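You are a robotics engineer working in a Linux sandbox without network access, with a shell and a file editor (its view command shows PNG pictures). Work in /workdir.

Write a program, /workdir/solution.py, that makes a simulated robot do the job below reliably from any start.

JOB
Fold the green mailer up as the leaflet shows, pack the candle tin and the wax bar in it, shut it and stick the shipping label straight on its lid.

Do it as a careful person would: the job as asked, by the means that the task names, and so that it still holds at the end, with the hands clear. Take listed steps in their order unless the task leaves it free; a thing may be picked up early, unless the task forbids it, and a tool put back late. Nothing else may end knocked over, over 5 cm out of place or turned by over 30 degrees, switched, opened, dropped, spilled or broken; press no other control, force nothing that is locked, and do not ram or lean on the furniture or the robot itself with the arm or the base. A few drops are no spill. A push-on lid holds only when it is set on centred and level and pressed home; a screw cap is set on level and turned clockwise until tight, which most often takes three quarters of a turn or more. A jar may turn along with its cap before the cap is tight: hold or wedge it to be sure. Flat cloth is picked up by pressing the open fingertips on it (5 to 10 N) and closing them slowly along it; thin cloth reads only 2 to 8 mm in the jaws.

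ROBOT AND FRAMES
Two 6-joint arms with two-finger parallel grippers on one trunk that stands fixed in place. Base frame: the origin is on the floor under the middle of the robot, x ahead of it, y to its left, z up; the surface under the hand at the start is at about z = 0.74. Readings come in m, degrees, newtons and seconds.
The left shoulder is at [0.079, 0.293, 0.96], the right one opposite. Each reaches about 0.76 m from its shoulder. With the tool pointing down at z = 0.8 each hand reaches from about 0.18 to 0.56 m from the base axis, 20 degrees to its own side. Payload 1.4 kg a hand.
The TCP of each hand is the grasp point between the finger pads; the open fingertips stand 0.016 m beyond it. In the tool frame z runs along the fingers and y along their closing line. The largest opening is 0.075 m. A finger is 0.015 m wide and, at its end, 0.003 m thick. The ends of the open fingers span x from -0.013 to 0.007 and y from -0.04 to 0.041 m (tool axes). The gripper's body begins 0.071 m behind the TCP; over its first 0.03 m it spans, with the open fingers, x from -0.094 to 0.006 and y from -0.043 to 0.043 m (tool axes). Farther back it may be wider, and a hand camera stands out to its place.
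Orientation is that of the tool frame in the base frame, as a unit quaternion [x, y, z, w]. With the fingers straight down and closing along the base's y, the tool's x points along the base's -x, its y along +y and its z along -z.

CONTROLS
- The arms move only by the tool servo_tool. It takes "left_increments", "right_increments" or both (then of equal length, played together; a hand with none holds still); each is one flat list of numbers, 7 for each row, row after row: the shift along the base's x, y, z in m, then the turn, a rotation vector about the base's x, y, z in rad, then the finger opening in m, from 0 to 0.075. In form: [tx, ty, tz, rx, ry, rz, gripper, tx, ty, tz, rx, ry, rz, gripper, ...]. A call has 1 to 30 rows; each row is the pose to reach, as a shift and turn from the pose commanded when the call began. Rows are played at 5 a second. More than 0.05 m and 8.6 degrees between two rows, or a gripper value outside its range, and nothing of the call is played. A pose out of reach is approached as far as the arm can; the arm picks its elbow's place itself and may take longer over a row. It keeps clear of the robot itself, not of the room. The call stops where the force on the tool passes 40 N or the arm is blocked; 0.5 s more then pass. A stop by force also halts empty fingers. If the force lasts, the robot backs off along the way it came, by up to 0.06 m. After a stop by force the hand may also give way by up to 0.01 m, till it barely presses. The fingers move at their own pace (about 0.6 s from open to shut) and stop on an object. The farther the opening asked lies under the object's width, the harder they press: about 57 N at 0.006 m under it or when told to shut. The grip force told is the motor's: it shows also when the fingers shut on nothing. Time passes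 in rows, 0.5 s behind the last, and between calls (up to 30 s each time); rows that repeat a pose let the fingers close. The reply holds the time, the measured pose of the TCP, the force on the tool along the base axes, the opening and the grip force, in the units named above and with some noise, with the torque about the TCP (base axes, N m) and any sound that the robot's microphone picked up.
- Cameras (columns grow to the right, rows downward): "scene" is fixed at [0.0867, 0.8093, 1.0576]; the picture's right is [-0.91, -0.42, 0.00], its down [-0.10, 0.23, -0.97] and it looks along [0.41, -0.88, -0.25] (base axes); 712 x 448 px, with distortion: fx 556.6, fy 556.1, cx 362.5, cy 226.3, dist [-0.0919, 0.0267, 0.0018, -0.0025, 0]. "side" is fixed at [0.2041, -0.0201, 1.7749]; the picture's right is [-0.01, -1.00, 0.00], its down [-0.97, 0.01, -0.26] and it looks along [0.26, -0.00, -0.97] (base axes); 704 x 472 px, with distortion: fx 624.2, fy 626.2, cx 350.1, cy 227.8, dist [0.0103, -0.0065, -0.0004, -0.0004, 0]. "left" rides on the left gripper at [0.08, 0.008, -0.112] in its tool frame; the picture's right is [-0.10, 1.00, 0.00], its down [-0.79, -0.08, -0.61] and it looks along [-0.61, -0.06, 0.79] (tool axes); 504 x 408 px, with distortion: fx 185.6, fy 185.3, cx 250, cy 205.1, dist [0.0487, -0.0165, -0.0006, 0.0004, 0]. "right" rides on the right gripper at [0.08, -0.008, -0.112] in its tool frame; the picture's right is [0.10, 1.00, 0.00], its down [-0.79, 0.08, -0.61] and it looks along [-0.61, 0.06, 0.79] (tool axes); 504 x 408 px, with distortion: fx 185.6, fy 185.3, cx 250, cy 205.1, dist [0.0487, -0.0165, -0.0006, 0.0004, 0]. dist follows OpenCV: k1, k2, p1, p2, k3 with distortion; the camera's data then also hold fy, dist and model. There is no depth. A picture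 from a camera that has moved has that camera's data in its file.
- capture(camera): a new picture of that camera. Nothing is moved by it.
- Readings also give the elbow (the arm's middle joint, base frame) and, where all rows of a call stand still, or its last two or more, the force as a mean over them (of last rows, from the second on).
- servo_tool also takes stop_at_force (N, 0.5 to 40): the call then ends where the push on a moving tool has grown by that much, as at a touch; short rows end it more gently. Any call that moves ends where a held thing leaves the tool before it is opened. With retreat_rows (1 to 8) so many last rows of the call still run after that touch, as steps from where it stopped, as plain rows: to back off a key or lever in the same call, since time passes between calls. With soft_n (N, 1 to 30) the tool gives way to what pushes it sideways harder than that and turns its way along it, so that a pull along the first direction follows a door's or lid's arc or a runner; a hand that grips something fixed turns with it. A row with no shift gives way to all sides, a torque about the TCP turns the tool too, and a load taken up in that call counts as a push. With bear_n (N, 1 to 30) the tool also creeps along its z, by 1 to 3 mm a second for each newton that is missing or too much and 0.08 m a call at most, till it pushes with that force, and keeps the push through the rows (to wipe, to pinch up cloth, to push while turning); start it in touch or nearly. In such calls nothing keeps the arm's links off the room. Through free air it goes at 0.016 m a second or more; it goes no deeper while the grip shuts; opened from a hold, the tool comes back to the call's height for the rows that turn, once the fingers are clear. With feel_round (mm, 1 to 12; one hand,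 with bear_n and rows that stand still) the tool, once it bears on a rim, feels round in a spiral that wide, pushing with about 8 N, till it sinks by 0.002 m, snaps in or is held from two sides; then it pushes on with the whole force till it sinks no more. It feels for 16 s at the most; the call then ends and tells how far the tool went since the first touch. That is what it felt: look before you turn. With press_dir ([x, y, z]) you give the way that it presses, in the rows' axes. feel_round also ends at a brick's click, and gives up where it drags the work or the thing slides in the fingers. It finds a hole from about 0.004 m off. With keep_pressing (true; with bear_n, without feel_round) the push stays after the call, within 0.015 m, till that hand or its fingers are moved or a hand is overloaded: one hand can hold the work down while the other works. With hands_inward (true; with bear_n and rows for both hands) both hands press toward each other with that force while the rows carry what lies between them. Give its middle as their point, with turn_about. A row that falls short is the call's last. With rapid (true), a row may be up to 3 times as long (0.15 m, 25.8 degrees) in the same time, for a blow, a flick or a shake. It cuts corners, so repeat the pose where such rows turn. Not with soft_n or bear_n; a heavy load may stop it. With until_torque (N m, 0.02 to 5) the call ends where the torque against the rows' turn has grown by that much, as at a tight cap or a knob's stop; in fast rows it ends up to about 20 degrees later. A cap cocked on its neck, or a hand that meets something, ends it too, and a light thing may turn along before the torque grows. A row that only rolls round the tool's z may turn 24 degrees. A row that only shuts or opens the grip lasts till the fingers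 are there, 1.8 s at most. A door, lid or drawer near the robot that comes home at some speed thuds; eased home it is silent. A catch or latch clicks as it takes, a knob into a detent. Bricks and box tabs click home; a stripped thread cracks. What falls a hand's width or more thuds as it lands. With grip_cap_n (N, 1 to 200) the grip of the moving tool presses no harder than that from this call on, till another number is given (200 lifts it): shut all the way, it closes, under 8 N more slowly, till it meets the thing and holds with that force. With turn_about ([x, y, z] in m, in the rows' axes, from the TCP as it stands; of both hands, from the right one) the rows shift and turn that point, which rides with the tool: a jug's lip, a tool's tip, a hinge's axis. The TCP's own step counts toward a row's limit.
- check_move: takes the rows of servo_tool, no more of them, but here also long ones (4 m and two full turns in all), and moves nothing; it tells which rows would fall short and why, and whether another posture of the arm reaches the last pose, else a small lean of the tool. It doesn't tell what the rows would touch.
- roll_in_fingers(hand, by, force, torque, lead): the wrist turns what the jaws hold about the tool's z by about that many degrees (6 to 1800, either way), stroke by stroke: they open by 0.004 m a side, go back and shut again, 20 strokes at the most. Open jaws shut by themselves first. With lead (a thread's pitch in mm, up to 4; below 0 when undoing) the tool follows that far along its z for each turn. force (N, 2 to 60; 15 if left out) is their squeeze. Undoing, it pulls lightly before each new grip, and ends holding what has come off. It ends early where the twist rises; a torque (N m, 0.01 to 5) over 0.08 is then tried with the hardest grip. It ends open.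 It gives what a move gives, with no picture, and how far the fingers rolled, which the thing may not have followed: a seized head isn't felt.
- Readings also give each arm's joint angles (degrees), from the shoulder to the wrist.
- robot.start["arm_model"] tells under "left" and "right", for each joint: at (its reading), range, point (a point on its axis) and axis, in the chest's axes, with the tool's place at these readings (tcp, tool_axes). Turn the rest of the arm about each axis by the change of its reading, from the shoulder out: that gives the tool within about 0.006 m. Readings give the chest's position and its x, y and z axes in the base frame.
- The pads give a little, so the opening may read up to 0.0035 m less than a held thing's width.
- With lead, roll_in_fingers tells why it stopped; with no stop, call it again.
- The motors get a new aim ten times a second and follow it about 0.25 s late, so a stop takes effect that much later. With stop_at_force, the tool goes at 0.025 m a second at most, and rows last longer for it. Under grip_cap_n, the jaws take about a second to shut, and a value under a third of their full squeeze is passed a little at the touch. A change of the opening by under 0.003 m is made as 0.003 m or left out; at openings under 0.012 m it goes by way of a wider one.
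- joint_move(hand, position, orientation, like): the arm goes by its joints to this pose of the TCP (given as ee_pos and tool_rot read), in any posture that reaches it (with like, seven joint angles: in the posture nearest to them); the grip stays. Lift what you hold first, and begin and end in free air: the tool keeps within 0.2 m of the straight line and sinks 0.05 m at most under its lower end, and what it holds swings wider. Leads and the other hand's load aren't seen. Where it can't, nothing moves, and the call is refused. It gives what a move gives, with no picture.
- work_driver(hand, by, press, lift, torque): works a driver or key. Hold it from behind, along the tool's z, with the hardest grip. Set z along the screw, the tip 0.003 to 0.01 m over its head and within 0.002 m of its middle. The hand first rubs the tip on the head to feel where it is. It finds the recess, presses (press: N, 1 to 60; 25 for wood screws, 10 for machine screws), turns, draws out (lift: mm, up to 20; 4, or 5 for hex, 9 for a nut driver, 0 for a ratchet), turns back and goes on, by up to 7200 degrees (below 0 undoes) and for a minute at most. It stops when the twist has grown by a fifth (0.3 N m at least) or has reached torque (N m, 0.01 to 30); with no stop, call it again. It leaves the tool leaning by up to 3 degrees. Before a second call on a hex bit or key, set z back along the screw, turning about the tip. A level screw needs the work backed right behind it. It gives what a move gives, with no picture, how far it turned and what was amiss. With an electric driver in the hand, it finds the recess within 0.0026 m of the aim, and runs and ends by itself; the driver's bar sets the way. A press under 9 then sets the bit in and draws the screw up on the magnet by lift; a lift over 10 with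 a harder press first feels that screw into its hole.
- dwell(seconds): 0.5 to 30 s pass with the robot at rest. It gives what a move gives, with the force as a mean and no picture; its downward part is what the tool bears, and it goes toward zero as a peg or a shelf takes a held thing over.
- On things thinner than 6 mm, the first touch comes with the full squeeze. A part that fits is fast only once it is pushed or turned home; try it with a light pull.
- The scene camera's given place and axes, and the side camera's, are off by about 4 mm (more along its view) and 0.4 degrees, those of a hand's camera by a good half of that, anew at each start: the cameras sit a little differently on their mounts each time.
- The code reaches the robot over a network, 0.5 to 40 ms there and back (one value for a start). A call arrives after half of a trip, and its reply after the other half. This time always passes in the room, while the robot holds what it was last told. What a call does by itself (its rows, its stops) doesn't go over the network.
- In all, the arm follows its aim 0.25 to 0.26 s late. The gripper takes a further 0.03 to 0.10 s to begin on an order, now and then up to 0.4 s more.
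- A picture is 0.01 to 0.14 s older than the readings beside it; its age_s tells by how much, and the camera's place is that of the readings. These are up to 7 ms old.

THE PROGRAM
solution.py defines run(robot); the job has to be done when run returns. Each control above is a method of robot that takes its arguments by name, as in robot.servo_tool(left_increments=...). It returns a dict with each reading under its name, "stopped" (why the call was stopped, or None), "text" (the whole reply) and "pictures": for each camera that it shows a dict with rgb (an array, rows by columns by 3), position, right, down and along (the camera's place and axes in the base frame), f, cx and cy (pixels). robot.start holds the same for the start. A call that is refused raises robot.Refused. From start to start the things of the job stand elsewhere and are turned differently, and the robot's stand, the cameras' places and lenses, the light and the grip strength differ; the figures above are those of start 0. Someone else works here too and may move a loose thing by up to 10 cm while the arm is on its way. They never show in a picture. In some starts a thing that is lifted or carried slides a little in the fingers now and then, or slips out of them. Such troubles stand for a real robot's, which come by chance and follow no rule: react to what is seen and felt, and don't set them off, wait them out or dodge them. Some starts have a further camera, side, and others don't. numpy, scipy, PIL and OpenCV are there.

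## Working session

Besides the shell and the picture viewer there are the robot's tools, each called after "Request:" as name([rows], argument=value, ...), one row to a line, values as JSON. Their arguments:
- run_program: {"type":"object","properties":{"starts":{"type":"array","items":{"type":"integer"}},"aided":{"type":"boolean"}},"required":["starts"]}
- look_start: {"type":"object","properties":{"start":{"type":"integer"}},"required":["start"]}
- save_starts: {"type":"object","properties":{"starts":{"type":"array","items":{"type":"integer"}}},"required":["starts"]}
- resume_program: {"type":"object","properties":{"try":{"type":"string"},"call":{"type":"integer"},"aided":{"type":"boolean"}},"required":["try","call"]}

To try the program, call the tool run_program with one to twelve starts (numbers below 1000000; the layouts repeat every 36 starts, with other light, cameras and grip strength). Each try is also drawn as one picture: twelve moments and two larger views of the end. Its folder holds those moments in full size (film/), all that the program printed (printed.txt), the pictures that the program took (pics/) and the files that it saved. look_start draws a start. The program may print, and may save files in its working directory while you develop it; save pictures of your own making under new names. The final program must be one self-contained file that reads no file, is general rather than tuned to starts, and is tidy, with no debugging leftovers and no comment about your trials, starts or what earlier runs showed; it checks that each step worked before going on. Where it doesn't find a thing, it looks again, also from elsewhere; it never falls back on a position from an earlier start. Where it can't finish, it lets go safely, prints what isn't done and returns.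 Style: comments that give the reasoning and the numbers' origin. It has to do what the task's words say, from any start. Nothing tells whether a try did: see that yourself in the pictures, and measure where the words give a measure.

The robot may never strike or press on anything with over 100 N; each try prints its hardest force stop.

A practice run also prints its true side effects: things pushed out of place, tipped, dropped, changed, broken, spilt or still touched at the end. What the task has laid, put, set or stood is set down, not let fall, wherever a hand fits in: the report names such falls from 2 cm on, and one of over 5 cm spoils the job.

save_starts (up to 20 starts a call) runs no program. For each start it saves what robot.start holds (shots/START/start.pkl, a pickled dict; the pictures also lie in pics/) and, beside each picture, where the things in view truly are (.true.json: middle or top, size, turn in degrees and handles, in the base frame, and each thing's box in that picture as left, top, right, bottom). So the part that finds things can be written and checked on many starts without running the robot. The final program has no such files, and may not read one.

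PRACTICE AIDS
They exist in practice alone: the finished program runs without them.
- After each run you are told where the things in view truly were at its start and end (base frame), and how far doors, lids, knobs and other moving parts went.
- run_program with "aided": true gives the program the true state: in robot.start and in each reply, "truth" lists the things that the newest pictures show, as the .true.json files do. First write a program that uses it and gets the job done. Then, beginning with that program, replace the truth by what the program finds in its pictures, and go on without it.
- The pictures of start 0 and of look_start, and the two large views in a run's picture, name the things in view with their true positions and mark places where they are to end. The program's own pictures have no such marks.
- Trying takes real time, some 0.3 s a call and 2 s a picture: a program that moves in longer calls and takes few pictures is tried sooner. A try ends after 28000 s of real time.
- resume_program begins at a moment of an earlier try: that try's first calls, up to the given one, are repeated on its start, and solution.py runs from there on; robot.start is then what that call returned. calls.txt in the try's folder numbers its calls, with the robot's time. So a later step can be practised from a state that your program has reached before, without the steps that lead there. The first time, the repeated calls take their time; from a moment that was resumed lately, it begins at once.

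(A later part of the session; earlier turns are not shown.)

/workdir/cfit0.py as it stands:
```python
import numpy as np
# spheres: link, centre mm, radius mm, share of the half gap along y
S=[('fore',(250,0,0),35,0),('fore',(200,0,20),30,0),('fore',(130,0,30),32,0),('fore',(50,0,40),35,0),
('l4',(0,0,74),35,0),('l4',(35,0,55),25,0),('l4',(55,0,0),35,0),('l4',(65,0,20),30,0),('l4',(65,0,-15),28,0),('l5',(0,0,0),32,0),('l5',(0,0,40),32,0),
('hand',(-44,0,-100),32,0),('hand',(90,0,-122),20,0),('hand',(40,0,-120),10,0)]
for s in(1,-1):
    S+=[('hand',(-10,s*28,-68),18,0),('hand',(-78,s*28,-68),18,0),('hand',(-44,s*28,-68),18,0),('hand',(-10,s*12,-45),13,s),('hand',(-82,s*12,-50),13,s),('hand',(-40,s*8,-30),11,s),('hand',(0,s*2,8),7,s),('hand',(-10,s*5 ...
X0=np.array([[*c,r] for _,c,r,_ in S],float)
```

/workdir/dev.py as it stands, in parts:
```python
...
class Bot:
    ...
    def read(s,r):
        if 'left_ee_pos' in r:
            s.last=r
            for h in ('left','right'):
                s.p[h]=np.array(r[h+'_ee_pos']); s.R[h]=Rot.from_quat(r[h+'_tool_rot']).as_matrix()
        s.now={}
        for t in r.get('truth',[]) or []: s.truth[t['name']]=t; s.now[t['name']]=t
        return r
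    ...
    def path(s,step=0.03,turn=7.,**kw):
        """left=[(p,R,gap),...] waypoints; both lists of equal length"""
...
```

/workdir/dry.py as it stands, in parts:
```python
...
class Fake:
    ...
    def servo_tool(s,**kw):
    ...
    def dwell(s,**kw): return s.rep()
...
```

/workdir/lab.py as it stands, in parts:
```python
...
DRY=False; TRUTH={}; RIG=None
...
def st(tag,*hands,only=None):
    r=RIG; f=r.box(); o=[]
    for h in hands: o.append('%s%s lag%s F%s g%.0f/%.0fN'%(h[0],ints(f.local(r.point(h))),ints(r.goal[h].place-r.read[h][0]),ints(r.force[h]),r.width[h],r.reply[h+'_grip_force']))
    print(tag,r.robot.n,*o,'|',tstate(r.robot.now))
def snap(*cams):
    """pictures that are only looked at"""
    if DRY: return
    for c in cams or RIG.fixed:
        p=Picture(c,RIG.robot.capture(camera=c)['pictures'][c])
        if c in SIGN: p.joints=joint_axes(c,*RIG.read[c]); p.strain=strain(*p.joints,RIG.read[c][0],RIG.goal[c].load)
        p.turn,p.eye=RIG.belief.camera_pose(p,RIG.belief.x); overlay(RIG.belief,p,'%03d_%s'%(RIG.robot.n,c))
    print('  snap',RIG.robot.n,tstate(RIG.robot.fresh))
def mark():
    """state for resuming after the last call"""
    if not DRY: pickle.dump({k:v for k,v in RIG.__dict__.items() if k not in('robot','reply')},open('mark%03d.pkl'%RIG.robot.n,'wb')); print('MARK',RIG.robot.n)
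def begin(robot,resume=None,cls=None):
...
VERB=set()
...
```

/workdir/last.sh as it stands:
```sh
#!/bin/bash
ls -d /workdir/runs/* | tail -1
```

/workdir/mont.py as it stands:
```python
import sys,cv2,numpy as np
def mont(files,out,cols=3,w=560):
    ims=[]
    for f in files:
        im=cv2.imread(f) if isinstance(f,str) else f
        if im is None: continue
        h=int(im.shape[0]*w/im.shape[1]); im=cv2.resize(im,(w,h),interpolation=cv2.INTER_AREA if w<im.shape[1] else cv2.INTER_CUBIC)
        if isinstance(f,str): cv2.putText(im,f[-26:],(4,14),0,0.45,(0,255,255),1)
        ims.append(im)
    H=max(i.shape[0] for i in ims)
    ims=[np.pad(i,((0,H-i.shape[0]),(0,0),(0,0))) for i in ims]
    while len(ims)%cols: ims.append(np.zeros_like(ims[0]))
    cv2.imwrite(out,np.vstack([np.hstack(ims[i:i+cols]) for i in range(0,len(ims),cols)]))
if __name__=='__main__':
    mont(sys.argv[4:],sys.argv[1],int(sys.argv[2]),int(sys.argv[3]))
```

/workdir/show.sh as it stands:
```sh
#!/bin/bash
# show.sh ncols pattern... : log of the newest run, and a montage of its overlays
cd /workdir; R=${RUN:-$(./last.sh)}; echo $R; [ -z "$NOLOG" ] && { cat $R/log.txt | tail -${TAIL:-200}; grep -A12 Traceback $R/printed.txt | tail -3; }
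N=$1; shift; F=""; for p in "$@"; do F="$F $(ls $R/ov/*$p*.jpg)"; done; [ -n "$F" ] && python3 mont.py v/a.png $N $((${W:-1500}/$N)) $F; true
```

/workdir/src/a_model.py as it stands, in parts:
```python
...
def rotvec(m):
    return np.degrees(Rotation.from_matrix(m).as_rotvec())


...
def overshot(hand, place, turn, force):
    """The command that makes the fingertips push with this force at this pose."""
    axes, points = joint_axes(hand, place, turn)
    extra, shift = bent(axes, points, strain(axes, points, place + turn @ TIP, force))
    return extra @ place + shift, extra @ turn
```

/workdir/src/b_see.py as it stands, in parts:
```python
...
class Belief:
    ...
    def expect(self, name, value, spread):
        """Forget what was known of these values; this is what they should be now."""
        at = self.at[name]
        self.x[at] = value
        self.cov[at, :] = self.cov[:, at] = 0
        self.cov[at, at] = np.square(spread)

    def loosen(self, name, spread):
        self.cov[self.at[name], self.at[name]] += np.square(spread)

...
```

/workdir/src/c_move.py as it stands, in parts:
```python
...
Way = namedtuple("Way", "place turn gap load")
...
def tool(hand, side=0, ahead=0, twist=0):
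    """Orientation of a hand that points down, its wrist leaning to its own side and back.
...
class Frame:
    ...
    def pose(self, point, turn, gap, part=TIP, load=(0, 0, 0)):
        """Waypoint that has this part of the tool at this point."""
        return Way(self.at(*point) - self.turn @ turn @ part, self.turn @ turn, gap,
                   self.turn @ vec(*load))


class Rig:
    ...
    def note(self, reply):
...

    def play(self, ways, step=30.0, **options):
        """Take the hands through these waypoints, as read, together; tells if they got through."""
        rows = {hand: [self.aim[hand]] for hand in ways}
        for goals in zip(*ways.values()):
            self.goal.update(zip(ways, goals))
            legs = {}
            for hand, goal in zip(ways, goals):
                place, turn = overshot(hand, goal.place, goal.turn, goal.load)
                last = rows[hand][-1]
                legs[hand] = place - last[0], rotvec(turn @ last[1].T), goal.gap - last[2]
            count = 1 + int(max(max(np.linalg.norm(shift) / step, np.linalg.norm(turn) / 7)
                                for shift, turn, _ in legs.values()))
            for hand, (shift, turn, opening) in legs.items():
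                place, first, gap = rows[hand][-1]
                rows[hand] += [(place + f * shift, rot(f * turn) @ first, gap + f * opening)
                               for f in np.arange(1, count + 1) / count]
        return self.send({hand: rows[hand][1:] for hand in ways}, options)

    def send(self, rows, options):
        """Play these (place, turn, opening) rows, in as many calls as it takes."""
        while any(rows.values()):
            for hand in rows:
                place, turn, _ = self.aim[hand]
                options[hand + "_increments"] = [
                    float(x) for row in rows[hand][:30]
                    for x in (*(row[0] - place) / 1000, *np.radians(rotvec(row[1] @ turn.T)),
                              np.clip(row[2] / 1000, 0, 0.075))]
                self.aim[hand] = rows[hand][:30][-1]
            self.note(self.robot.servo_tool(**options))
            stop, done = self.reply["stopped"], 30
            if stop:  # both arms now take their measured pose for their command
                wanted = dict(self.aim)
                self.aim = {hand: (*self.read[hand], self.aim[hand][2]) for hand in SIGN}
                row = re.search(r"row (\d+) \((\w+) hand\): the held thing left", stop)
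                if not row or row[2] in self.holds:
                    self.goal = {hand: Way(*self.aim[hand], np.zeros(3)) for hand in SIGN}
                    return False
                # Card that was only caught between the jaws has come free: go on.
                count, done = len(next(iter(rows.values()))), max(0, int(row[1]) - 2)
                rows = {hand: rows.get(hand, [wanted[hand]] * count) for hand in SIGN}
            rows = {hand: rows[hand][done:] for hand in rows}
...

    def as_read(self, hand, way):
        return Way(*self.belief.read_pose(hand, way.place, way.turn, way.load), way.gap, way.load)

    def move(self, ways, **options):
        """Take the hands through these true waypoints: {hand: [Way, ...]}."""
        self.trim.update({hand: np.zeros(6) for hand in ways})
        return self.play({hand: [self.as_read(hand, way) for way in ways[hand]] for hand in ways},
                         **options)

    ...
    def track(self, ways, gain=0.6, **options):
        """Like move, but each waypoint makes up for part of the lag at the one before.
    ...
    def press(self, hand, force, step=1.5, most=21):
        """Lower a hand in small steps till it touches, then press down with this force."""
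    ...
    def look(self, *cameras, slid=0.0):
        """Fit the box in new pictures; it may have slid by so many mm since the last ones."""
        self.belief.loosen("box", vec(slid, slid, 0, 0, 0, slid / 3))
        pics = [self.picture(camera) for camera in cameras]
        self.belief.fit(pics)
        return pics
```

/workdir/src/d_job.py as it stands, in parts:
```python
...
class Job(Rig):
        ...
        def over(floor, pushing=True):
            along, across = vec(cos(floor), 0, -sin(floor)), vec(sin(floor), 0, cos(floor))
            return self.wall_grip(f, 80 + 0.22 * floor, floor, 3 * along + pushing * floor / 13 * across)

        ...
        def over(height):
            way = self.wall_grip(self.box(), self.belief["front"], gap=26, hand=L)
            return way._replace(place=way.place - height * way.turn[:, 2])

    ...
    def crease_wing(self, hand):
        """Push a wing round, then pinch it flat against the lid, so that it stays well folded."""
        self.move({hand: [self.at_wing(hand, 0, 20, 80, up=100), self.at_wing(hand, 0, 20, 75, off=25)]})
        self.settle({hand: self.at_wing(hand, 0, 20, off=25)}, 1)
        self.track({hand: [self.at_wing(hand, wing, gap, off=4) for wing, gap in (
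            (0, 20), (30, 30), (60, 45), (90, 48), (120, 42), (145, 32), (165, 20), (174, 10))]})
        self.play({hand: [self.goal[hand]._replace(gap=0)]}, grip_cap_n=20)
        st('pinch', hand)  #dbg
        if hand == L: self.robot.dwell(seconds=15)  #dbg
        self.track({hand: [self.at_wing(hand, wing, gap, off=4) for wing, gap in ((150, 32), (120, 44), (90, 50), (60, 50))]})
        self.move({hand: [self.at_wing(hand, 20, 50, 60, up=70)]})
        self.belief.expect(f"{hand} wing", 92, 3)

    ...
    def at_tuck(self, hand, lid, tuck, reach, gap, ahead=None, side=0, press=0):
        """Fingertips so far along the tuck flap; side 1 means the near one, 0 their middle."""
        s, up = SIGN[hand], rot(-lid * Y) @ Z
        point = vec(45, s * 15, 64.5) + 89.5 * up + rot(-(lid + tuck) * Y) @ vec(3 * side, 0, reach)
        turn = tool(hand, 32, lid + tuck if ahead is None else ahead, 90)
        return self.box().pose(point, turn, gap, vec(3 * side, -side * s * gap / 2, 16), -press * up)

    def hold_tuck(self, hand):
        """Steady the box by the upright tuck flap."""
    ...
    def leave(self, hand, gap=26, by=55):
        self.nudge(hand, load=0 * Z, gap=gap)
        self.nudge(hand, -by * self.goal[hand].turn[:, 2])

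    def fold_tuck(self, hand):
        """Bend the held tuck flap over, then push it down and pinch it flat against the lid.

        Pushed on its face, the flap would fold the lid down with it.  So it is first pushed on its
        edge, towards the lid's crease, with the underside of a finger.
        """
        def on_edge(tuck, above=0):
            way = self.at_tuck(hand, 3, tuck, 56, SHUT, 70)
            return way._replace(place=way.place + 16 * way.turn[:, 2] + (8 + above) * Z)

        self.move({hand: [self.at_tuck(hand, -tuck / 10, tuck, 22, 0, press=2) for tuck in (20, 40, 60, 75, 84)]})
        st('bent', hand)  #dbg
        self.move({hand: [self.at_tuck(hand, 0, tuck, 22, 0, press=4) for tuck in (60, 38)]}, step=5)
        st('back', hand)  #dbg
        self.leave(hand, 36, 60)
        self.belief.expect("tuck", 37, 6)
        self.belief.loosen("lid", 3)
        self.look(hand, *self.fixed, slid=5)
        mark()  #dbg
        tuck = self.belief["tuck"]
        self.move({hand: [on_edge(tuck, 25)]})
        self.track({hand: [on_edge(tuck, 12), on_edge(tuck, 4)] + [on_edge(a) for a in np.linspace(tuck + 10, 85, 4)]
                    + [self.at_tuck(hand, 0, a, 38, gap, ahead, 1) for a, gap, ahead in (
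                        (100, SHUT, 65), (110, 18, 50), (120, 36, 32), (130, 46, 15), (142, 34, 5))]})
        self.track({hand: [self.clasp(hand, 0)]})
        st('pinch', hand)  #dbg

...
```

```bash
cd /workdir; ./show.sh 1; ls runs/077_start26/ov | tail -12
```

```text
/workdir/runs/077_start26
  see 307 run:8 464  err(-0 5 0 0 -0 0) Ltop=80 Lwing=31 Lfe=89 Lout=90 Lin=99 Lbe=89 F=91 Rtop=80 (448 22 -0 0 1)
MARK 307
pick 313 l(-99 439 9) lag(0 1 0) F(-2 0 1) g53/17N | Rout=90 Rin=99 lid=2 B=90
  see 319 place:382 415  err(-0 4 0 0 -1 0) can(-20 -26)
down 335 l(8 -31 11) lag(-0 0 -0) F(-4 3 4) g53/16N | can(6 -30)
  see 342 place:388 391  err(0 4 0 0 -1 0) 
pick 349 l(-27 268 9) lag(1 1 0) F(-1 -0 0) g40/16N | 
  see 355 place:382 431  err(1 4 0 0 -1 0) wax(-21 42)
down 370 l(7 32 12) lag(-0 0 -1) F(0 -2 4) g40/16N | wax(6 33)
  see 377 place:388 433  err(1 4 -0 0 -1 1) 
MARK 377
  see 383 hold_tuck:400 492  err(1 4 -0 0 -1 1) 
tuck 389 r(42 -15 174) lag(-0 2 1) F(-6 -3 2) g2/31N | tuck=-2
pinch 401 l(44 56 116) lag(4 -2 2) F(-7 2 0) g6/18N | Lwing=172 (450 18 0 0 0)
  see 415 hold_tuck:400 439 Lwing=92/103 err(1 4 0 0 -1 2) Lwing=103 Rbe=89
tuck 421 l(42 15 175) lag(-0 -1 2) F(4 -1 8) g2/27N | 
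pinch 433 r(44 -55 116) lag(4 1 1) F(-1 -2 0) g6/22N | Rwing=172
MARK 438
bent 439 l(37 14 160) lag(0 1 -1) F(0 2 6) g2/26N | tuck=78 lid=7 Rwing=92 (452 16 8 10 1) can(9 -31)
back 440 l(35 16 171) lag(-3 -1 1) F(-2 2 1) g2/26N | tuck=34 lid=5 (464 17 -0 0 3) can(-4 -30) wax(-3 33)
  see 445 fold_tuck:427 436 Lwing=93/103 err(0 4 -0 0 -1 0) lid=3 Rfe=89
MARK 445
 t 447 l(16 7 212) F(0 0 3) lid=0
 t 448 l(18 7 206) F(0 1 2) 
 t 449 l(12 7 199) F(1 1 4) tuck=45
 t 450 l(6 6 189) F(-0 0 5) tuck=58
 t 451 l(-0 5 174) F(0 0 4) tuck=70 lid=5 (475 16 -0 0 3) can(-8 -30)
 t 452 l(-3 5 162) F(-1 1 5) tuck=83
 t 453 l(9 7 163) F(-2 -1 1) tuck=86 (475 16 2 3 2) wax(0 32)
 t 454 l(19 7 159) F(-2 -2 1) tuck=99
 t 455 l(27 10 152) F(-4 0 2) tuck=103 lid=6 (484 18 -0 0 -1) can(-10 -31) wax(-3 31)
 t 456 l(35 12 139) F(-5 1 3) tuck=113
 t 457 l(35 12 132) F(-4 1 9) tuck=115 lid=13
 t 458 l(23 14 124) F(-4 -0 10) lid=33 (487 18 -0 0 -1)
pinch 458 l(23 14 124) lag(6 9 -11) F(-4 -0 10) g23/19N | 
  see 461 shut:452 443 lid=31/36 tuck=155/115? Lwing=93/103 err(1 4 -0 0 -1 1) lid=36
MARK 461
 t 462 l(36 13 117) F(-7 0 4) lid=74 (499 19 28 38 -1) can(22 -32) wax(11 31)
  STOP 463 shut:454 (left hand): held thing left tool; commanded p
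 t 464 l(16 30 103) F(5 -1 -0) tuck=102 (525 34 -0 0 -12) can(18 -32) wax(7 32)
 t 465 l(6 22 102) F(5 -2 -2) 
 t 466 l(-0 18 95) F(3 -2 -3) 
 t 467 l(-2 15 89) F(0 -0 3) lid=76 (528 34 -0 0 -12)
 t 468 l(-3 13 87) F(1 -0 3) tuck=100 lid=78
lid 468 l(-3 13 87) lag(0 -3 5) F(1 -0 3) g16/0N | 
  see 472 shut:458 569 tuck=155/100? Lwing=93/103 err(1 3 -0 0 -1 1) (531 33 -0 0 -12)
MARK 472
 t 473 r(-29 -51 102) F(-0 0 3) 
 t 474 r(-27 -47 90) F(-0 -1 2) 
 t 475 r(-26 -46 82) F(-0 -1 2) 
on 475 l(-45 -11 90) lag(0 -2 3) F(1 0 2) g16/0N r(-26 -46 82) lag(3 0 -3) F(-0 -1 2) g3/0N | 
 t 476 l(-18 11 76) F(-2 0 4) (555 30 -0 0 -23) wax(5 35)
 t 477 l(-27 9 88) F(1 -1 -4) 
 t 478 l(-54 12 73) F(-0 -0 -4) 
left 478 l(-54 12 73) lag(-6 1 -7) F(-0 -0 -4) g38/0N r(-22 -43 83) lag(-1 -2 -4) F(-4 -2 1) g3/0N | 
 t 479 r(-22 -43 84) F(-5 -2 1) 
 t 480 r(-26 -46 77) F(3 2 2) tuck=96 lid=83 (552 28 -0 0 -23)
 t 481 r(-28 -47 70) F(4 2 2) tuck=92 lid=88
shut 490 r(-29 -47 63) lag(0 1 2) F(-4 -3 12) g3/0N | F=89 tuck=88 lid=92
  snap 492 
MARK 492
15 493 r(-30 -46 63) lag(2 1 5) F(-2 -4 24) g3/0N | 
up 495 r(-28 -46 98) lag(-2 -1 3) F(5 1 -1) g3/0N | 
  snap 496 
445_side.jpg
461.pkl
461_left.jpg
461_scene.jpg
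461_side.jpg
472.pkl
472_right.jpg
472_scene.jpg
472_side.jpg
491_side.jpg
492_left.jpg
496_scene.jpg
```

View /workdir/runs/077_start26/film.png

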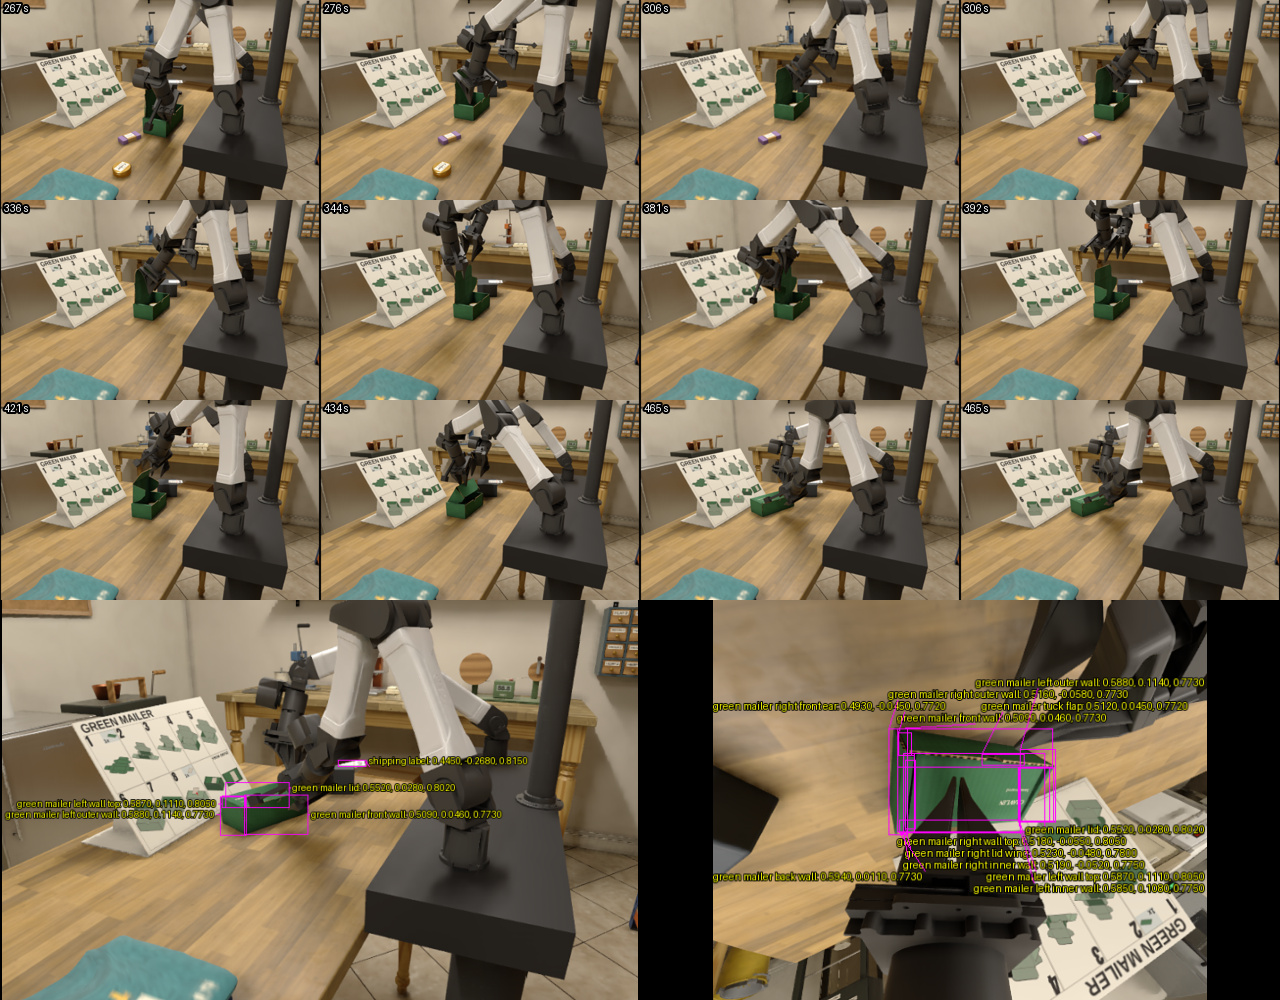

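```bash
cd /workdir
python3 - <<'E'
s=open('src/d_job.py').read()
i=s.index("    def fold_tuck(self, hand):")
s=s[:i]+'''    def pin(self, hand):
        """Pin the box with one fingertip on a side wall and the other outside it, clear of the lid."""
        def corner(back):
            way = self.box().pose((-22, SIGN[hand] * 88, 67), tool(hand, 50), 12, vec(0, -SIGN[hand] * 6, 16))
            return way._replace(place=way.place - back * way.turn[:, 2])

        self.move({hand: [corner(80), corner(25)]})
        self.look(hand, *self.fixed, slid=3)
        self.track({hand: [corner(back) for back in (20, 12, 6, 2, 1)]})
        self.press(hand, 18, 1)
        st('pin', hand)  #dbg

    def crease_tuck(self, hand):
        """Bend the held tuck flap over.  The wrist turns by 80 degrees; the lid leans back for the rest."""
        self.move({hand: [self.at_tuck(hand, lid, tuck, 22, 0) for lid, tuck in (
            (-4, 20), (-10, 45), (-16, 70), (-22, 92), (-28, 110))]}, step=10)
        st('bent', L, R)  #dbg
        self.move({hand: [self.at_tuck(hand, lid, tuck, 22, 0) for lid, tuck in ((-15, 85), (-4, 65), (3, 50))]}, step=10)
        st('back', L, R)  #dbg
        self.leave(hand, 36, 60)
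        self.belief.expect("tuck", 50, 8)
        self.belief.loosen("lid", 5)
        self.look(hand, *self.fixed, slid=4)
        mark()  #dbg

    def shut(self, hand):
        """Fold the tuck flap in with one finger, while the other one brings the lid down."""
        s = SIGN[hand]

        def on_flap(lid, tuck, ahead, gap, above=0):
            point = vec(45, -s * 10, 64.5) + rot(-lid * Y) @ (89.5 * Z + rot(-tuck * Y) @ vec(2 + above, 0, 30))
            return self.box().pose(point, tool(hand, 32, ahead, 90), gap, vec(0, -s * gap / 2, 16))

        def on_lid(lid, ahead, gap, press=0):
            point = vec(45, -s * 10, 64.5) + rot(-lid * Y) @ vec(3, 0, 63)
            return self.box().pose(point, tool(hand, 32, ahead, 90), gap, vec(0, s * gap / 2, 16), -press * Z)

        lid, tuck = self.belief["lid"], self.belief["tuck"]
        self.move({hand: [on_flap(lid, tuck, 15, 46, 30)]})
        self.track({hand: [on_flap(lid, tuck, 15, 46, above) for above in (15, 6)]
                    + [on_flap(*row) for row in ((lid + 3, tuck + 15, 12, 46), (lid + 6, 85, 10, 46), (14, 102, 8, 44),
                                                 (22, 116, 10, 36), (33, 122, 16, 31), (44, 123, 22, 31),
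                                                 (54, 121, 28, 32), (64, 114, 35, 35))]}, step=10)
        st('in', L, R)  #dbg
        self.track({hand: [on_lid(67, 32, 50), on_lid(74, 25, 62), on_lid(81, 20, 62), on_lid(86, 18, 62)]})
        self.press(hand, 12)
        st('shut', L, R)  #dbg
'''
s=s.replace("        if hand == L: self.robot.dwell(seconds=15)  #dbg\n","")
open('src/d_job.py','w').write(s)
E
cat > solution.py <<'E'
import sys; sys.path.insert(0,'/workdir')
from lab import *
VERB.update(['pin','shut'])
def run(robot):
    r=begin(robot,(77,377))
    try:
        f=r.box(); r.move({L:[f.pose((-30,33,180),tool(L,0,30),30),f.pose((-30,100,240),tool(L,30,15,60),30)]})
        r.move({R:[f.pose((0,-170,200),tool(R,30,0,60),30)]})
        r.hold_tuck(L); r.crease_wing(R); r.leave(L); r.move({L:[f.pose((40,170,220),tool(L,40,10,90),30)]})
        r.move({R:[f.pose((40,-150,235),tool(R,35,15,90),30)]})
        r.hold_tuck(R); r.crease_wing(L); mark(); r.pin(L); mark(); r.crease_tuck(R)
        r.shut(R); mark(); r.leave(R,62); r.leave(L,12); st('free'); snap('scene')
    except Trouble as e: print(e)
E
python3 dry.py 26
```

```text
calls 118
```

Request:
resume_program(try="077_start26", call=377, aided=true)

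```text
start 26: the program crashed; ended at 432 s after 94 calls; force stops 0; side effects: sp mailer lid is still touched; sp mailer flap is still touched; sp mailer left roll is still touched; picture: runs/078_start26/film.png
truly, at the start (base frame, m): green mailer middle [0.326, 0.017, 0.741], turned -88.0 degrees; candle tin middle [0.334, 0.46, 0.75], turned 85.0 degrees; green mailer inside top [0.33, 0.017, 0.743], turned -88.0 degrees; wax bar middle [0.411, 0.292, 0.749], turned -117.0 degrees; shipping label middle [0.444, -0.267, 0.815], turned -67.0 degrees; green mailer left inner wall middle [0.319, 0.211, 0.741], turned to -0.0 degrees (shut 90.0, open 0.0); green mailer right front ear middle [0.254, -0.096, 0.741], turned to -0.0 degrees (shut 90.0, open 0.0); green mailer left wall top middle [0.32, 0.177, 0.741], turned to -0.0 degrees (shut 90.0, open 0.0); green mailer right outer wall middle [0.331, -0.108, 0.741], turned to -0.0 degrees (shut 90.0, open 0.0); green mailer front wall middle [0.249, 0.014, 0.741], turned to 0.0 degrees (shut 90.0, open 0.0); green mailer right wall top middle [0.332, -0.143, 0.741], turned to -0.0 degrees (shut 90.0, open 0.0); green mailer left outer wall middle [0.322, 0.142, 0.741], turned to -0.0 degrees (shut 90.0, open 0.0); green mailer right inner wall middle [0.334, -0.177, 0.741], turned to -0.0 degrees (shut 90.0, open 0.0); green mailer right back ear middle [0.407, -0.09, 0.741], turned to 0.0 degrees (shut 90.0, open 0.0); green mailer left front ear middle [0.246, 0.124, 0.741], turned to -0.0 degrees (shut 90.0, open 0.0); green mailer left back ear middle [0.399, 0.13, 0.741], turned to 0.0 degrees (shut 90.0, open 0.0)
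truly, at the end (base frame, m): green mailer middle [0.448, 0.018, 0.741], turned -92.0 degrees; candle tin middle [0.455, -0.014, 0.753], turned 34.0 degrees; green mailer inside top [0.452, 0.017, 0.743], turned -92.0 degrees; wax bar middle [0.454, 0.051, 0.752], turned 178.0 degrees; shipping label middle [0.445, -0.268, 0.815], turned -67.0 degrees; green mailer tuck flap middle [0.429, 0.018, 0.848], turned to 124.0 degrees (shut 90.0, open 0.0); green mailer left wall top middle [0.451, 0.107, 0.805], turned to 81.5 degrees (shut 90.0, open 0.0); green mailer left lid wing middle [0.45, 0.098, 0.825], turned to 92.6 degrees (shut 90.0, open 0.0); green mailer lid middle [0.465, 0.017, 0.84], turned to 37.7 degrees (shut 90.0, open 0.0); green mailer left front ear middle [0.425, 0.108, 0.771], turned to 90.0 degrees (shut 90.0, open 0.0); green mailer left outer wall middle [0.451, 0.111, 0.773], turned to 90.4 degrees (shut 90.0, open 0.0); green mailer left inner wall middle [0.45, 0.103, 0.775], turned to 97.8 degrees (shut 90.0, open 0.0); green mailer right lid wing middle [0.445, -0.064, 0.825], turned to 91.6 degrees (shut 90.0, open 0.0); green mailer front wall middle [0.401, 0.019, 0.773], turned to 90.5 degrees (shut 90.0, open 0.0); green mailer back wall middle [0.494, 0.016, 0.773], turned to 90.9 degrees (shut 90.0, open 0.0); green mailer right wall top middle [0.445, -0.073, 0.805], turned to 79.9 degrees (shut 90.0, open 0.0)
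truly, parts that move: green mailer left inner wall turns from 90 (shut) to 0 (open) degrees: -0 at the start, -0 to 99.2 on the way, 97.8 at the end; green mailer right front ear turns from 90 (shut) to 0 (open) degrees: -0 at the start, -0 to 89.4 on the way, 89.4 at the end; green mailer left wall top turns from 90 (shut) to 0 (open) degrees: -0 at the start, -0 to 81.5 on the way, 81.5 at the end; green mailer right outer wall turns from 90 (shut) to 0 (open) degrees: -0 at the start, -0 to 89.6 on the way, 89.6 at the end; green mailer front wall turns from 90 (shut) to 0 (open) degrees: 0 at the start, 0 to 91.2 on the way, 90.5 at the end; green mailer right wall top turns from 90 (shut) to 0 (open) degrees: -0 at the start, -0 to 79.9 on the way, 79.9 at the end; green mailer left outer wall turns from 90 (shut) to 0 (open) degrees: -0 at the start, -0 to 90.4 on the way, 90.4 at the end; green mailer right inner wall turns from 90 (shut) to 0 (open) degrees: -0 at the start, -0 to 99.5 on the way, 99.3 at the end
Traceback (most recent call last):
  File "solution.py", line 12, in run
    r.shut(R); mark(); r.leave(R,62); r.leave(L,12); st('free'); snap('scene')
    ~~~~~~^^^
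  File "/workdir/src/d_job.py", line 448, in shut
    self.track({hand: [on_flap(lid, tuck, 15, 46, above) for above in (15, 6)]
    ~~~~~~~~~~^^^^^^^^^^^^^^^^^^^^^^^^^^^^^^^^^^^^^^^^^^^^^^^^^^^^^^^^^^^^^^^^
  File "/workdir/src/c_move.py", line 137, in track
    if not self.play({hand: [aim._replace(place=aim.place + self.trim[hand][:3],
           ~~~~~~~~~^^^^^^^^^^^^^^^^^^^^^^^^^^^^^^^^^^^^^^^^^^^^^^^^^^^^^^^^^^^^
  File "/workdir/src/c_move.py", line 89, in play
    return self.send({hand: rows[hand][1:] for hand in ways}, options)
           ~~~~~~~~~^^^^^^^^^^^^^^^^^^^^^^^^^^^^^^^^^^^^^^^^^^^^^^^^^^
  File "/workdir/src/c_move.py", line 101, in send
    self.note(self.robot.servo_tool(**options))
              ~~~~~~~~~~~~~~~~~~~~~^^^^^^^^^^^
  File "/workdir/lab.py", line 48, in call
    r=getattr(s.r,name)(**kw); s.n+=1
Refused: row 1 steps farther than a row can; nothing moved
```

```bash
cd /workdir; ./show.sh 1
```

```text
/workdir/runs/078_start26
  see 383 hold_tuck:399 418  err(0 3 0 0 -1 1) Lwing=32 Rtop=80 Rout=90 Ltop=80 Rin=99 B=90 Lin=99 Rfe=89 Rbe=89 (450 19 -0 0 -1) can(8 -31) wax(6 34)
tuck 389 l(42 14 173) lag(1 0 3) F(4 -2 6) g2/30N | tuck=-2 Lbe=89 Lout=90 F=91 (447 19 0 0 0)
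pinch 401 r(43 -55 117) lag(5 1 -1) F(2 -2 4) g6/19N | Rwing=172 tuck=-0
  see 414 hold_tuck:399 498  err(1 4 0 0 -1 0) Rwing=92 Lfe=89
tuck 420 r(44 -15 175) lag(-1 2 1) F(4 2 10) g2/31N | 
pinch 432 l(44 55 117) lag(5 -1 1) F(3 4 5) g6/19N | Lwing=172
MARK 437
  see 441 pin:416 442  err(1 3 0 0 -1 -0) Lwing=93
 t 442 l(-22 109 77) F(-4 -0 1) 
 t 443 l(-23 101 72) F(-1 1 1) 
 t 444 l(-23 96 66) F(-4 0 2) 
 t 445 l(-22 93 64) F(-2 1 3) 
 t 446 l(-21 92 64) F(-1 0 1) 
pin 454 l(-22 88 65) lag(2 -2 5) F(3 4 20) g12/6N | 
MARK 454
bent 455 l(-22 88 64) lag(2 -2 5) F(3 4 19) g12/7N r(66 -18 147) lag(-0 2 -1) F(-4 -2 4) g2/30N | tuck=108 lid=-22 B=85
back 456 l(-22 87 65) lag(2 -1 5) F(4 2 18) g12/6N r(25 -17 168) lag(-2 2 -0) F(1 -0 -1) g2/30N | tuck=55 lid=-1 B=90
  see 461 crease_tuck:431 369  err(1 4 -0 0 -1 -0) lid=-4
MARK 461
 t 463 r(63 6 189) F(7 3 2) 
 t 464 r(57 9 184) F(6 4 2) 
 t 465 r(51 10 177) F(5 4 3) tuck=63 lid=-2
 t 466 r(42 11 166) F(3 0 4) tuck=77 lid=4
 t 467 r(12 11 143) F(2 0 6) tuck=97 lid=24
 t 468 r(-4 9 126) F(2 1 3) tuck=105 lid=29
 t 469 r(-7 10 117) F(1 1 5) tuck=119 lid=36
  STOP 470 shut:448 (right hand): held thing left tool; commanded 
    ~~~~~~~~~~^^^^^^^^^^^^^^^^^^^^^^^^^^^^^^^^^^^^^^^^^^^^^^^^^^^^^^^^^^^^^^^^
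                + [on_flap(*row) for row in ((lid + 3, tuck + 15, 12, 46), (lid + 6, 85, 10, 46), (14, 102, 8, 44),
                ^^^^^^^^^^^^^^^^^^^^^^^^^^^^^^^^^^^^^^^^^^^^^^^^^^^^^^^^^^^^^^^^^^^^^^^^^^^^^^^^^^^^^^^^^^^^^^^^^^^
```

```bash
cd /workdir
python3 - <<'E'
s=open('src/c_move.py').read()
i=s.index("    def play(self, ways"); j=s.index("    def as_read(")
s=s[:i]+'''    def play(self, ways, step=30.0, **options):
        """Take the hands through these waypoints, as read, together; tells if they got through."""
        rows, legs = {hand: [self.aim[hand]] for hand in ways}, []
        for leg, goals in enumerate(zip(*ways.values())):
            self.goal.update(zip(ways, goals))
            moves = {}
            for hand, goal in zip(ways, goals):
                place, turn = overshot(hand, goal.place, goal.turn, goal.load)
                last = rows[hand][-1]
                moves[hand] = place - last[0], rotvec(turn @ last[1].T), goal.gap - last[2]
            count = 1 + int(max(max(np.linalg.norm(shift) / step, np.linalg.norm(turn) / 7)
                                for shift, turn, _ in moves.values()))
            legs += [leg] * count
            for hand, (shift, turn, opening) in moves.items():
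                place, first, gap = rows[hand][-1]
                rows[hand] += [(place + f * shift, rot(f * turn) @ first, gap + f * opening)
                               for f in np.arange(1, count + 1) / count]
        for done in range(0, len(legs), 30):
            stop = self.send({hand: rows[hand][1 + done:31 + done] for hand in ways}, options)
            if stop:
                row = re.search(r"row (\\d+) \\((\\w+) hand\\): the held thing left", stop)
                if not row or row[2] in self.holds:
                    self.goal = {hand: Way(*self.aim[hand], np.zeros(3)) for hand in SIGN}
                    return False
                # Card that was only caught between the jaws has come free: go on.
                leg = legs[min(done + int(row[1]), len(legs)) - 1]
                return self.play({hand: ways.get(hand, [self.goal[hand]] * (legs[-1] + 1))[leg:]
                                  for hand in SIGN}, step, **options)
        return True

    def send(self, rows, options):
        """Play up to 30 (place, turn, opening) rows; tells why they were stopped, if they were."""
        increments = {}
        for hand in rows:
            place, turn, _ = self.aim[hand]
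            increments[hand + "_increments"] = [
                float(x) for row in rows[hand]
                for x in (*(row[0] - place) / 1000, *np.radians(rotvec(row[1] @ turn.T)),
                          np.clip(row[2] / 1000, 0, 0.075))]
            self.aim[hand] = rows[hand][-1]
        self.note(self.robot.servo_tool(**increments, **options))
        if self.reply["stopped"]:  # both arms now take their measured pose for their command
            self.aim = {hand: (*self.read[hand], self.aim[hand][2]) for hand in SIGN}
        return self.reply["stopped"]

'''+s[j:]
open('src/c_move.py','w').write(s)
E
cat > solution.py <<'E'
import sys; sys.path.insert(0,'/workdir')
from lab import *
VERB.update(['shut'])
def run(robot):
    r=begin(robot,(78,461))
    try:
        r.shut(R); mark(); r.leave(R,62); r.leave(L,12); st('free'); snap('scene'); r.robot.dwell(seconds=20); snap('scene')
    except Trouble as e: print(e)
E
sed -i 's/grep -A12 Traceback $R\/printed.txt | tail -3/grep -A60 Traceback $R\/printed.txt | tail -1/' show.sh
python3 - <<'E'
s=open('/workdir/lab.py').read()
s+='''
def guard(job):
    """short report of a crash"""
    import traceback
    try: job()
    except Trouble as e: print('TROUBLE',e)
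    except Exception as e:
        if DRY: raise
        print('CRASH',repr(e),[(f.name,f.lineno) for f in traceback.extract_tb(e.__traceback__)][1:])
'''
open('/workdir/lab.py','w').write(s)
E
python3 dry.py 26
```

```text
calls 33
```

Request:
resume_program(try="078_start26", call=461, aided=true)

```text
start 26: the program ran to its end; ended at 467 s after 26 calls; force stops 0; side effects: sp mailer lid is still touched; picture: runs/079_start26/film.png
truly, at the start (base frame, m): green mailer middle [0.326, 0.017, 0.741], turned -88.0 degrees; candle tin middle [0.334, 0.46, 0.75], turned 85.0 degrees; green mailer inside top [0.33, 0.017, 0.743], turned -88.0 degrees; wax bar middle [0.411, 0.292, 0.749], turned -117.0 degrees; shipping label middle [0.444, -0.267, 0.815], turned -67.0 degrees; green mailer left inner wall middle [0.319, 0.211, 0.741], turned to -0.0 degrees (shut 90.0, open 0.0); green mailer right front ear middle [0.254, -0.096, 0.741], turned to -0.0 degrees (shut 90.0, open 0.0); green mailer left wall top middle [0.32, 0.177, 0.741], turned to -0.0 degrees (shut 90.0, open 0.0); green mailer right outer wall middle [0.331, -0.108, 0.741], turned to -0.0 degrees (shut 90.0, open 0.0); green mailer front wall middle [0.249, 0.014, 0.741], turned to 0.0 degrees (shut 90.0, open 0.0); green mailer right wall top middle [0.332, -0.143, 0.741], turned to -0.0 degrees (shut 90.0, open 0.0); green mailer left outer wall middle [0.322, 0.142, 0.741], turned to -0.0 degrees (shut 90.0, open 0.0); green mailer right inner wall middle [0.334, -0.177, 0.741], turned to -0.0 degrees (shut 90.0, open 0.0); green mailer right back ear middle [0.407, -0.09, 0.741], turned to 0.0 degrees (shut 90.0, open 0.0); green mailer left front ear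 middle [0.246, 0.124, 0.741], turned to -0.0 degrees (shut 90.0, open 0.0); green mailer left back ear middle [0.399, 0.13, 0.741], turned to 0.0 degrees (shut 90.0, open 0.0)
truly, at the end (base frame, m): green mailer middle [0.443, 0.015, 0.741], turned -94.0 degrees; candle tin middle [0.449, -0.017, 0.753], turned 31.0 degrees; green mailer inside top [0.447, 0.014, 0.743], turned -94.0 degrees; wax bar middle [0.45, 0.048, 0.752], turned 176.0 degrees; shipping label middle [0.445, -0.268, 0.815], turned -67.0 degrees; green mailer tuck flap middle [0.409, 0.017, 0.869], turned to 71.8 degrees (shut 90.0, open 0.0); green mailer lid middle [0.461, 0.013, 0.841], turned to 34.5 degrees (shut 90.0, open 0.0); green mailer left wall top middle [0.449, 0.105, 0.804], turned to 94.1 degrees (shut 90.0, open 0.0); green mailer left lid wing middle [0.45, 0.095, 0.827], turned to 92.5 degrees (shut 90.0, open 0.0); green mailer right lid wing middle [0.437, -0.067, 0.827], turned to 91.5 degrees (shut 90.0, open 0.0); green mailer left outer wall middle [0.45, 0.108, 0.773], turned to 89.6 degrees (shut 90.0, open 0.0); green mailer left inner wall middle [0.449, 0.101, 0.773], turned to 85.2 degrees (shut 90.0, open 0.0); green mailer front wall middle [0.397, 0.018, 0.773], turned to 90.5 degrees (shut 90.0, open 0.0); green mailer right wall top middle [0.436, -0.075, 0.805], turned to 79.9 degrees (shut 90.0, open 0.0); green mailer right inner wall middle [0.436, -0.071, 0.775], turned to 99.3 degrees (shut 90.0, open 0.0); green mailer right front ear middle [0.41, -0.073, 0.771], turned to 89.4 degrees (shut 90.0, open 0.0)
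truly, parts that move: green mailer left inner wall turns from 90 (shut) to 0 (open) degrees: -0 at the start, -0 to 99.2 on the way, 85.2 at the end; green mailer right front ear turns from 90 (shut) to 0 (open) degrees: -0 at the start, -0 to 89.4 on the way, 89.4 at the end; green mailer left wall top turns from 90 (shut) to 0 (open) degrees: -0 at the start, -0 to 94.1 on the way, 94.1 at the end; green mailer right outer wall turns from 90 (shut) to 0 (open) degrees: -0 at the start, -0 to 89.6 on the way, 89.6 at the end; green mailer front wall turns from 90 (shut) to 0 (open) degrees: 0 at the start, 0 to 90.7 on the way, 90.5 at the end; green mailer right wall top turns from 90 (shut) to 0 (open) degrees: -0 at the start, -0 to 79.9 on the way, 79.9 at the end; green mailer left outer wall turns from 90 (shut) to 0 (open) degrees: -0 at the start, -0 to 90.4 on the way, 89.6 at the end; green mailer right inner wall turns from 90 (shut) to 0 (open) degrees: -0 at the start, -0 to 99.4 on the way, 99.3 at the end
```

```bash
cd /workdir; ./show.sh 1
```

```text
/workdir/runs/079_start26
 t 463 r(63 6 188) F(6 4 2) Ltop=82 tuck=54 Lout=90 Lin=98 Lwing=93 lid=-4 F=91 Rwing=92 B=90 Rtop=80 Rin=99 (448 18 -0 0 -2) can(8 -32) wax(5 33)
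 t 464 r(59 9 186) F(7 4 2) 
 t 465 r(50 11 176) F(6 3 3) tuck=62 lid=-1
 t 466 r(43 11 168) F(2 -1 5) tuck=74 lid=2
 t 467 r(11 10 142) F(2 -0 5) tuck=98 lid=24
 t 468 r(-3 9 126) F(2 1 4) tuck=106 lid=27
 t 469 r(-7 10 116) F(0 0 4) tuck=120 lid=35
  STOP 470 shut:448 (right hand): held thing left tool; commanded 
 t 471 r(-10 11 104) F(1 1 5) tuck=128 Ltop=91 lid=44 Lin=88
 t 472 r(-15 11 96) F(-1 0 4) lid=52
 t 473 r(-21 12 88) F(-2 -2 4) tuck=125 Ltop=93 lid=58 Lin=86
in 473 l(-25 86 64) lag(4 0 6) F(2 4 20) g12/6N r(-21 12 88) lag(1 -1 -3) F(-2 -2 4) g34/2N | 
 t 474 r(-23 13 87) F(-1 -3 3) tuck=116 lid=51
 t 475 r(-24 14 85) F(-3 -4 8) tuck=101 lid=46
 t 476 r(-22 14 83) F(-4 -5 14) tuck=103
 t 477 r(-21 14 81) F(-2 -6 14) tuck=106
shut 479 l(-24 85 64) lag(3 1 6) F(2 4 20) g12/7N r(-11 18 81) lag(-3 1 5) F(-1 -0 12) g63/6N | tuck=111 lid=48
MARK 479
  STOP 481 leave:407 (right hand): held thing left tool; commanded 
free 484 | tuck=72 lid=34 Rout=90 (443 15 -0 0 -4)
  snap 485 
  snap 487 
```

```bash
cd /workdir; python3 - <<'E'
s=open('src/d_job.py').read()
i=s.index("    def shut(self, hand):")
s=s[:i]+'''    def shut(self, hand):
        """Fold the tuck flap in with one finger, while the other one brings the lid down."""
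        s = SIGN[hand]

        def on_flap(lid, tuck, ahead, gap, reach=30, above=0):
            turn = rot(-lid * Y)
            point = vec(45, -s * 10, 64.5) + turn @ (89.5 * Z + rot(-tuck * Y) @ vec(2 + above, 0, reach))
            return self.box().pose(point, tool(hand, 32, ahead, 90), gap, vec(0, -s * gap / 2, 16),
                                   -min(2, lid / 20) * turn @ X)

        def on_lid(lid, ahead, gap):
            turn = rot(-lid * Y)
            return self.box().pose(vec(45, -s * 10, 64.5) + turn @ vec(3, 0, 64), tool(hand, 32, ahead, 90), gap,
                                   vec(0, s * gap / 2, 16), -2.5 * turn @ X)

        lid, tuck = self.belief["lid"], self.belief["tuck"]
        self.move({hand: [on_flap(lid, tuck, 15, 46, above=30)]})
        self.track({hand: [on_flap(lid, tuck, 15, 46, above=above) for above in (15, 6)]
                    + [on_flap(*row) for row in (
                        (lid + 3, tuck + 15, 12, 46), (lid + 5, 85, 10, 46), (lid + 10, 100, 8, 44), (22, 112, 8, 38, 28),
                        (34, 118, 12, 32, 27), (46, 120, 18, 30, 26), (57, 118, 24, 31, 25), (68, 110, 28, 34, 23))]},
                   step=10)
        st('in', L, R)  #dbg
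        self.track({hand: [on_lid(72, 15, 44), on_lid(77, 5, 56), on_lid(83, 5, 62), on_lid(87, 5, 62)]})
        self.press(hand, 12)
        st('shut', L, R)  #dbg
'''
s=s.replace("self.press(hand, 18, 1)\n        st('pin'","self.press(hand, 15, 1)\n        st('pin'")
open('src/d_job.py','w').write(s)
E
cat > solution.py <<'E'
import sys; sys.path.insert(0,'/workdir')
from lab import *
VERB.update(['shut'])
def run(robot):
    r=begin(robot,(78,461))
    def job():
        r.shut(R); mark(); r.leave(R,62); r.leave(L,12); st('free'); snap('scene'); r.robot.dwell(seconds=20); snap('scene')
    guard(job)
E
python3 dry.py 26
```

```text
calls 33
```

Request:
resume_program(try="078_start26", call=461, aided=true)

```text
start 26: the program ran to its end; ended at 467 s after 26 calls; force stops 0; side effects: sp mailer flap is still touched; picture: runs/080_start26/film.png
truly, at the start (base frame, m): green mailer middle [0.326, 0.017, 0.741], turned -88.0 degrees; candle tin middle [0.334, 0.46, 0.75], turned 85.0 degrees; green mailer inside top [0.33, 0.017, 0.743], turned -88.0 degrees; wax bar middle [0.411, 0.292, 0.749], turned -117.0 degrees; shipping label middle [0.444, -0.267, 0.815], turned -67.0 degrees; green mailer left inner wall middle [0.319, 0.211, 0.741], turned to -0.0 degrees (shut 90.0, open 0.0); green mailer right front ear middle [0.254, -0.096, 0.741], turned to -0.0 degrees (shut 90.0, open 0.0); green mailer left wall top middle [0.32, 0.177, 0.741], turned to -0.0 degrees (shut 90.0, open 0.0); green mailer right outer wall middle [0.331, -0.108, 0.741], turned to -0.0 degrees (shut 90.0, open 0.0); green mailer front wall middle [0.249, 0.014, 0.741], turned to 0.0 degrees (shut 90.0, open 0.0); green mailer right wall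 top middle [0.332, -0.143, 0.741], turned to -0.0 degrees (shut 90.0, open 0.0); green mailer left outer wall middle [0.322, 0.142, 0.741], turned to -0.0 degrees (shut 90.0, open 0.0); green mailer right inner wall middle [0.334, -0.177, 0.741], turned to -0.0 degrees (shut 90.0, open 0.0); green mailer right back ear middle [0.407, -0.09, 0.741], turned to 0.0 degrees (shut 90.0, open 0.0); green mailer left front ear middle [0.246, 0.124, 0.741], turned to -0.0 degrees (shut 90.0, open 0.0); green mailer left back ear middle [0.399, 0.13, 0.741], turned to 0.0 degrees (shut 90.0, open 0.0)
truly, at the end (base frame, m): green mailer middle [0.449, 0.016, 0.741], turned -91.0 degrees; candle tin middle [0.456, -0.015, 0.753], turned 35.0 degrees; green mailer inside top [0.453, 0.016, 0.743], turned -91.0 degrees; wax bar middle [0.455, 0.05, 0.752], turned 179.0 degrees; shipping label middle [0.445, -0.268, 0.815], turned -67.0 degrees; green mailer tuck flap middle [0.395, 0.017, 0.85], turned to 52.2 degrees (shut 90.0, open 0.0); green mailer lid middle [0.458, 0.016, 0.831], turned to 52.7 degrees (shut 90.0, open 0.0); green mailer left wall top middle [0.451, 0.106, 0.805], turned to 82.0 degrees (shut 90.0, open 0.0); green mailer left lid wing middle [0.447, 0.097, 0.812], turned to 92.6 degrees (shut 90.0, open 0.0); green mailer right lid wing middle [0.444, -0.065, 0.812], turned to 91.5 degrees (shut 90.0, open 0.0); green mailer left outer wall middle [0.451, 0.11, 0.773], turned to 89.6 degrees (shut 90.0, open 0.0); green mailer front wall middle [0.403, 0.017, 0.773], turned to 90.6 degrees (shut 90.0, open 0.0); green mailer right wall top middle [0.447, -0.074, 0.805], turned to 79.9 degrees (shut 90.0, open 0.0); green mailer right front ear middle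 [0.421, -0.073, 0.771], turned to 89.4 degrees (shut 90.0, open 0.0); green mailer right inner wall middle [0.447, -0.07, 0.775], turned to 99.3 degrees (shut 90.0, open 0.0); green mailer right outer wall middle [0.447, -0.077, 0.773], turned to 89.6 degrees (shut 90.0, open 0.0)
truly, parts that move: green mailer left inner wall turns from 90 (shut) to 0 (open) degrees: -0 at the start, -0 to 97.9 on the way, 97.3 at the end; green mailer right front ear turns from 90 (shut) to 0 (open) degrees: -0 at the start, -0 to 89.4 on the way, 89.4 at the end; green mailer left wall top turns from 90 (shut) to 0 (open) degrees: -0 at the start, -0 to 82 on the way, 82 at the end; green mailer right outer wall turns from 90 (shut) to 0 (open) degrees: -0 at the start, -0 to 89.6 on the way, 89.6 at the end; green mailer front wall turns from 90 (shut) to 0 (open) degrees: 0 at the start, 0 to 91.2 on the way, 90.6 at the end; green mailer right wall top turns from 90 (shut) to 0 (open) degrees: -0 at the start, -0 to 79.9 on the way, 79.9 at the end; green mailer left outer wall turns from 90 (shut) to 0 (open) degrees: -0 at the start, -0 to 90.4 on the way, 89.6 at the end; green mailer right inner wall turns from 90 (shut) to 0 (open) degrees: -0 at the start, -0 to 99.3 on the way, 99.3 at the end
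```

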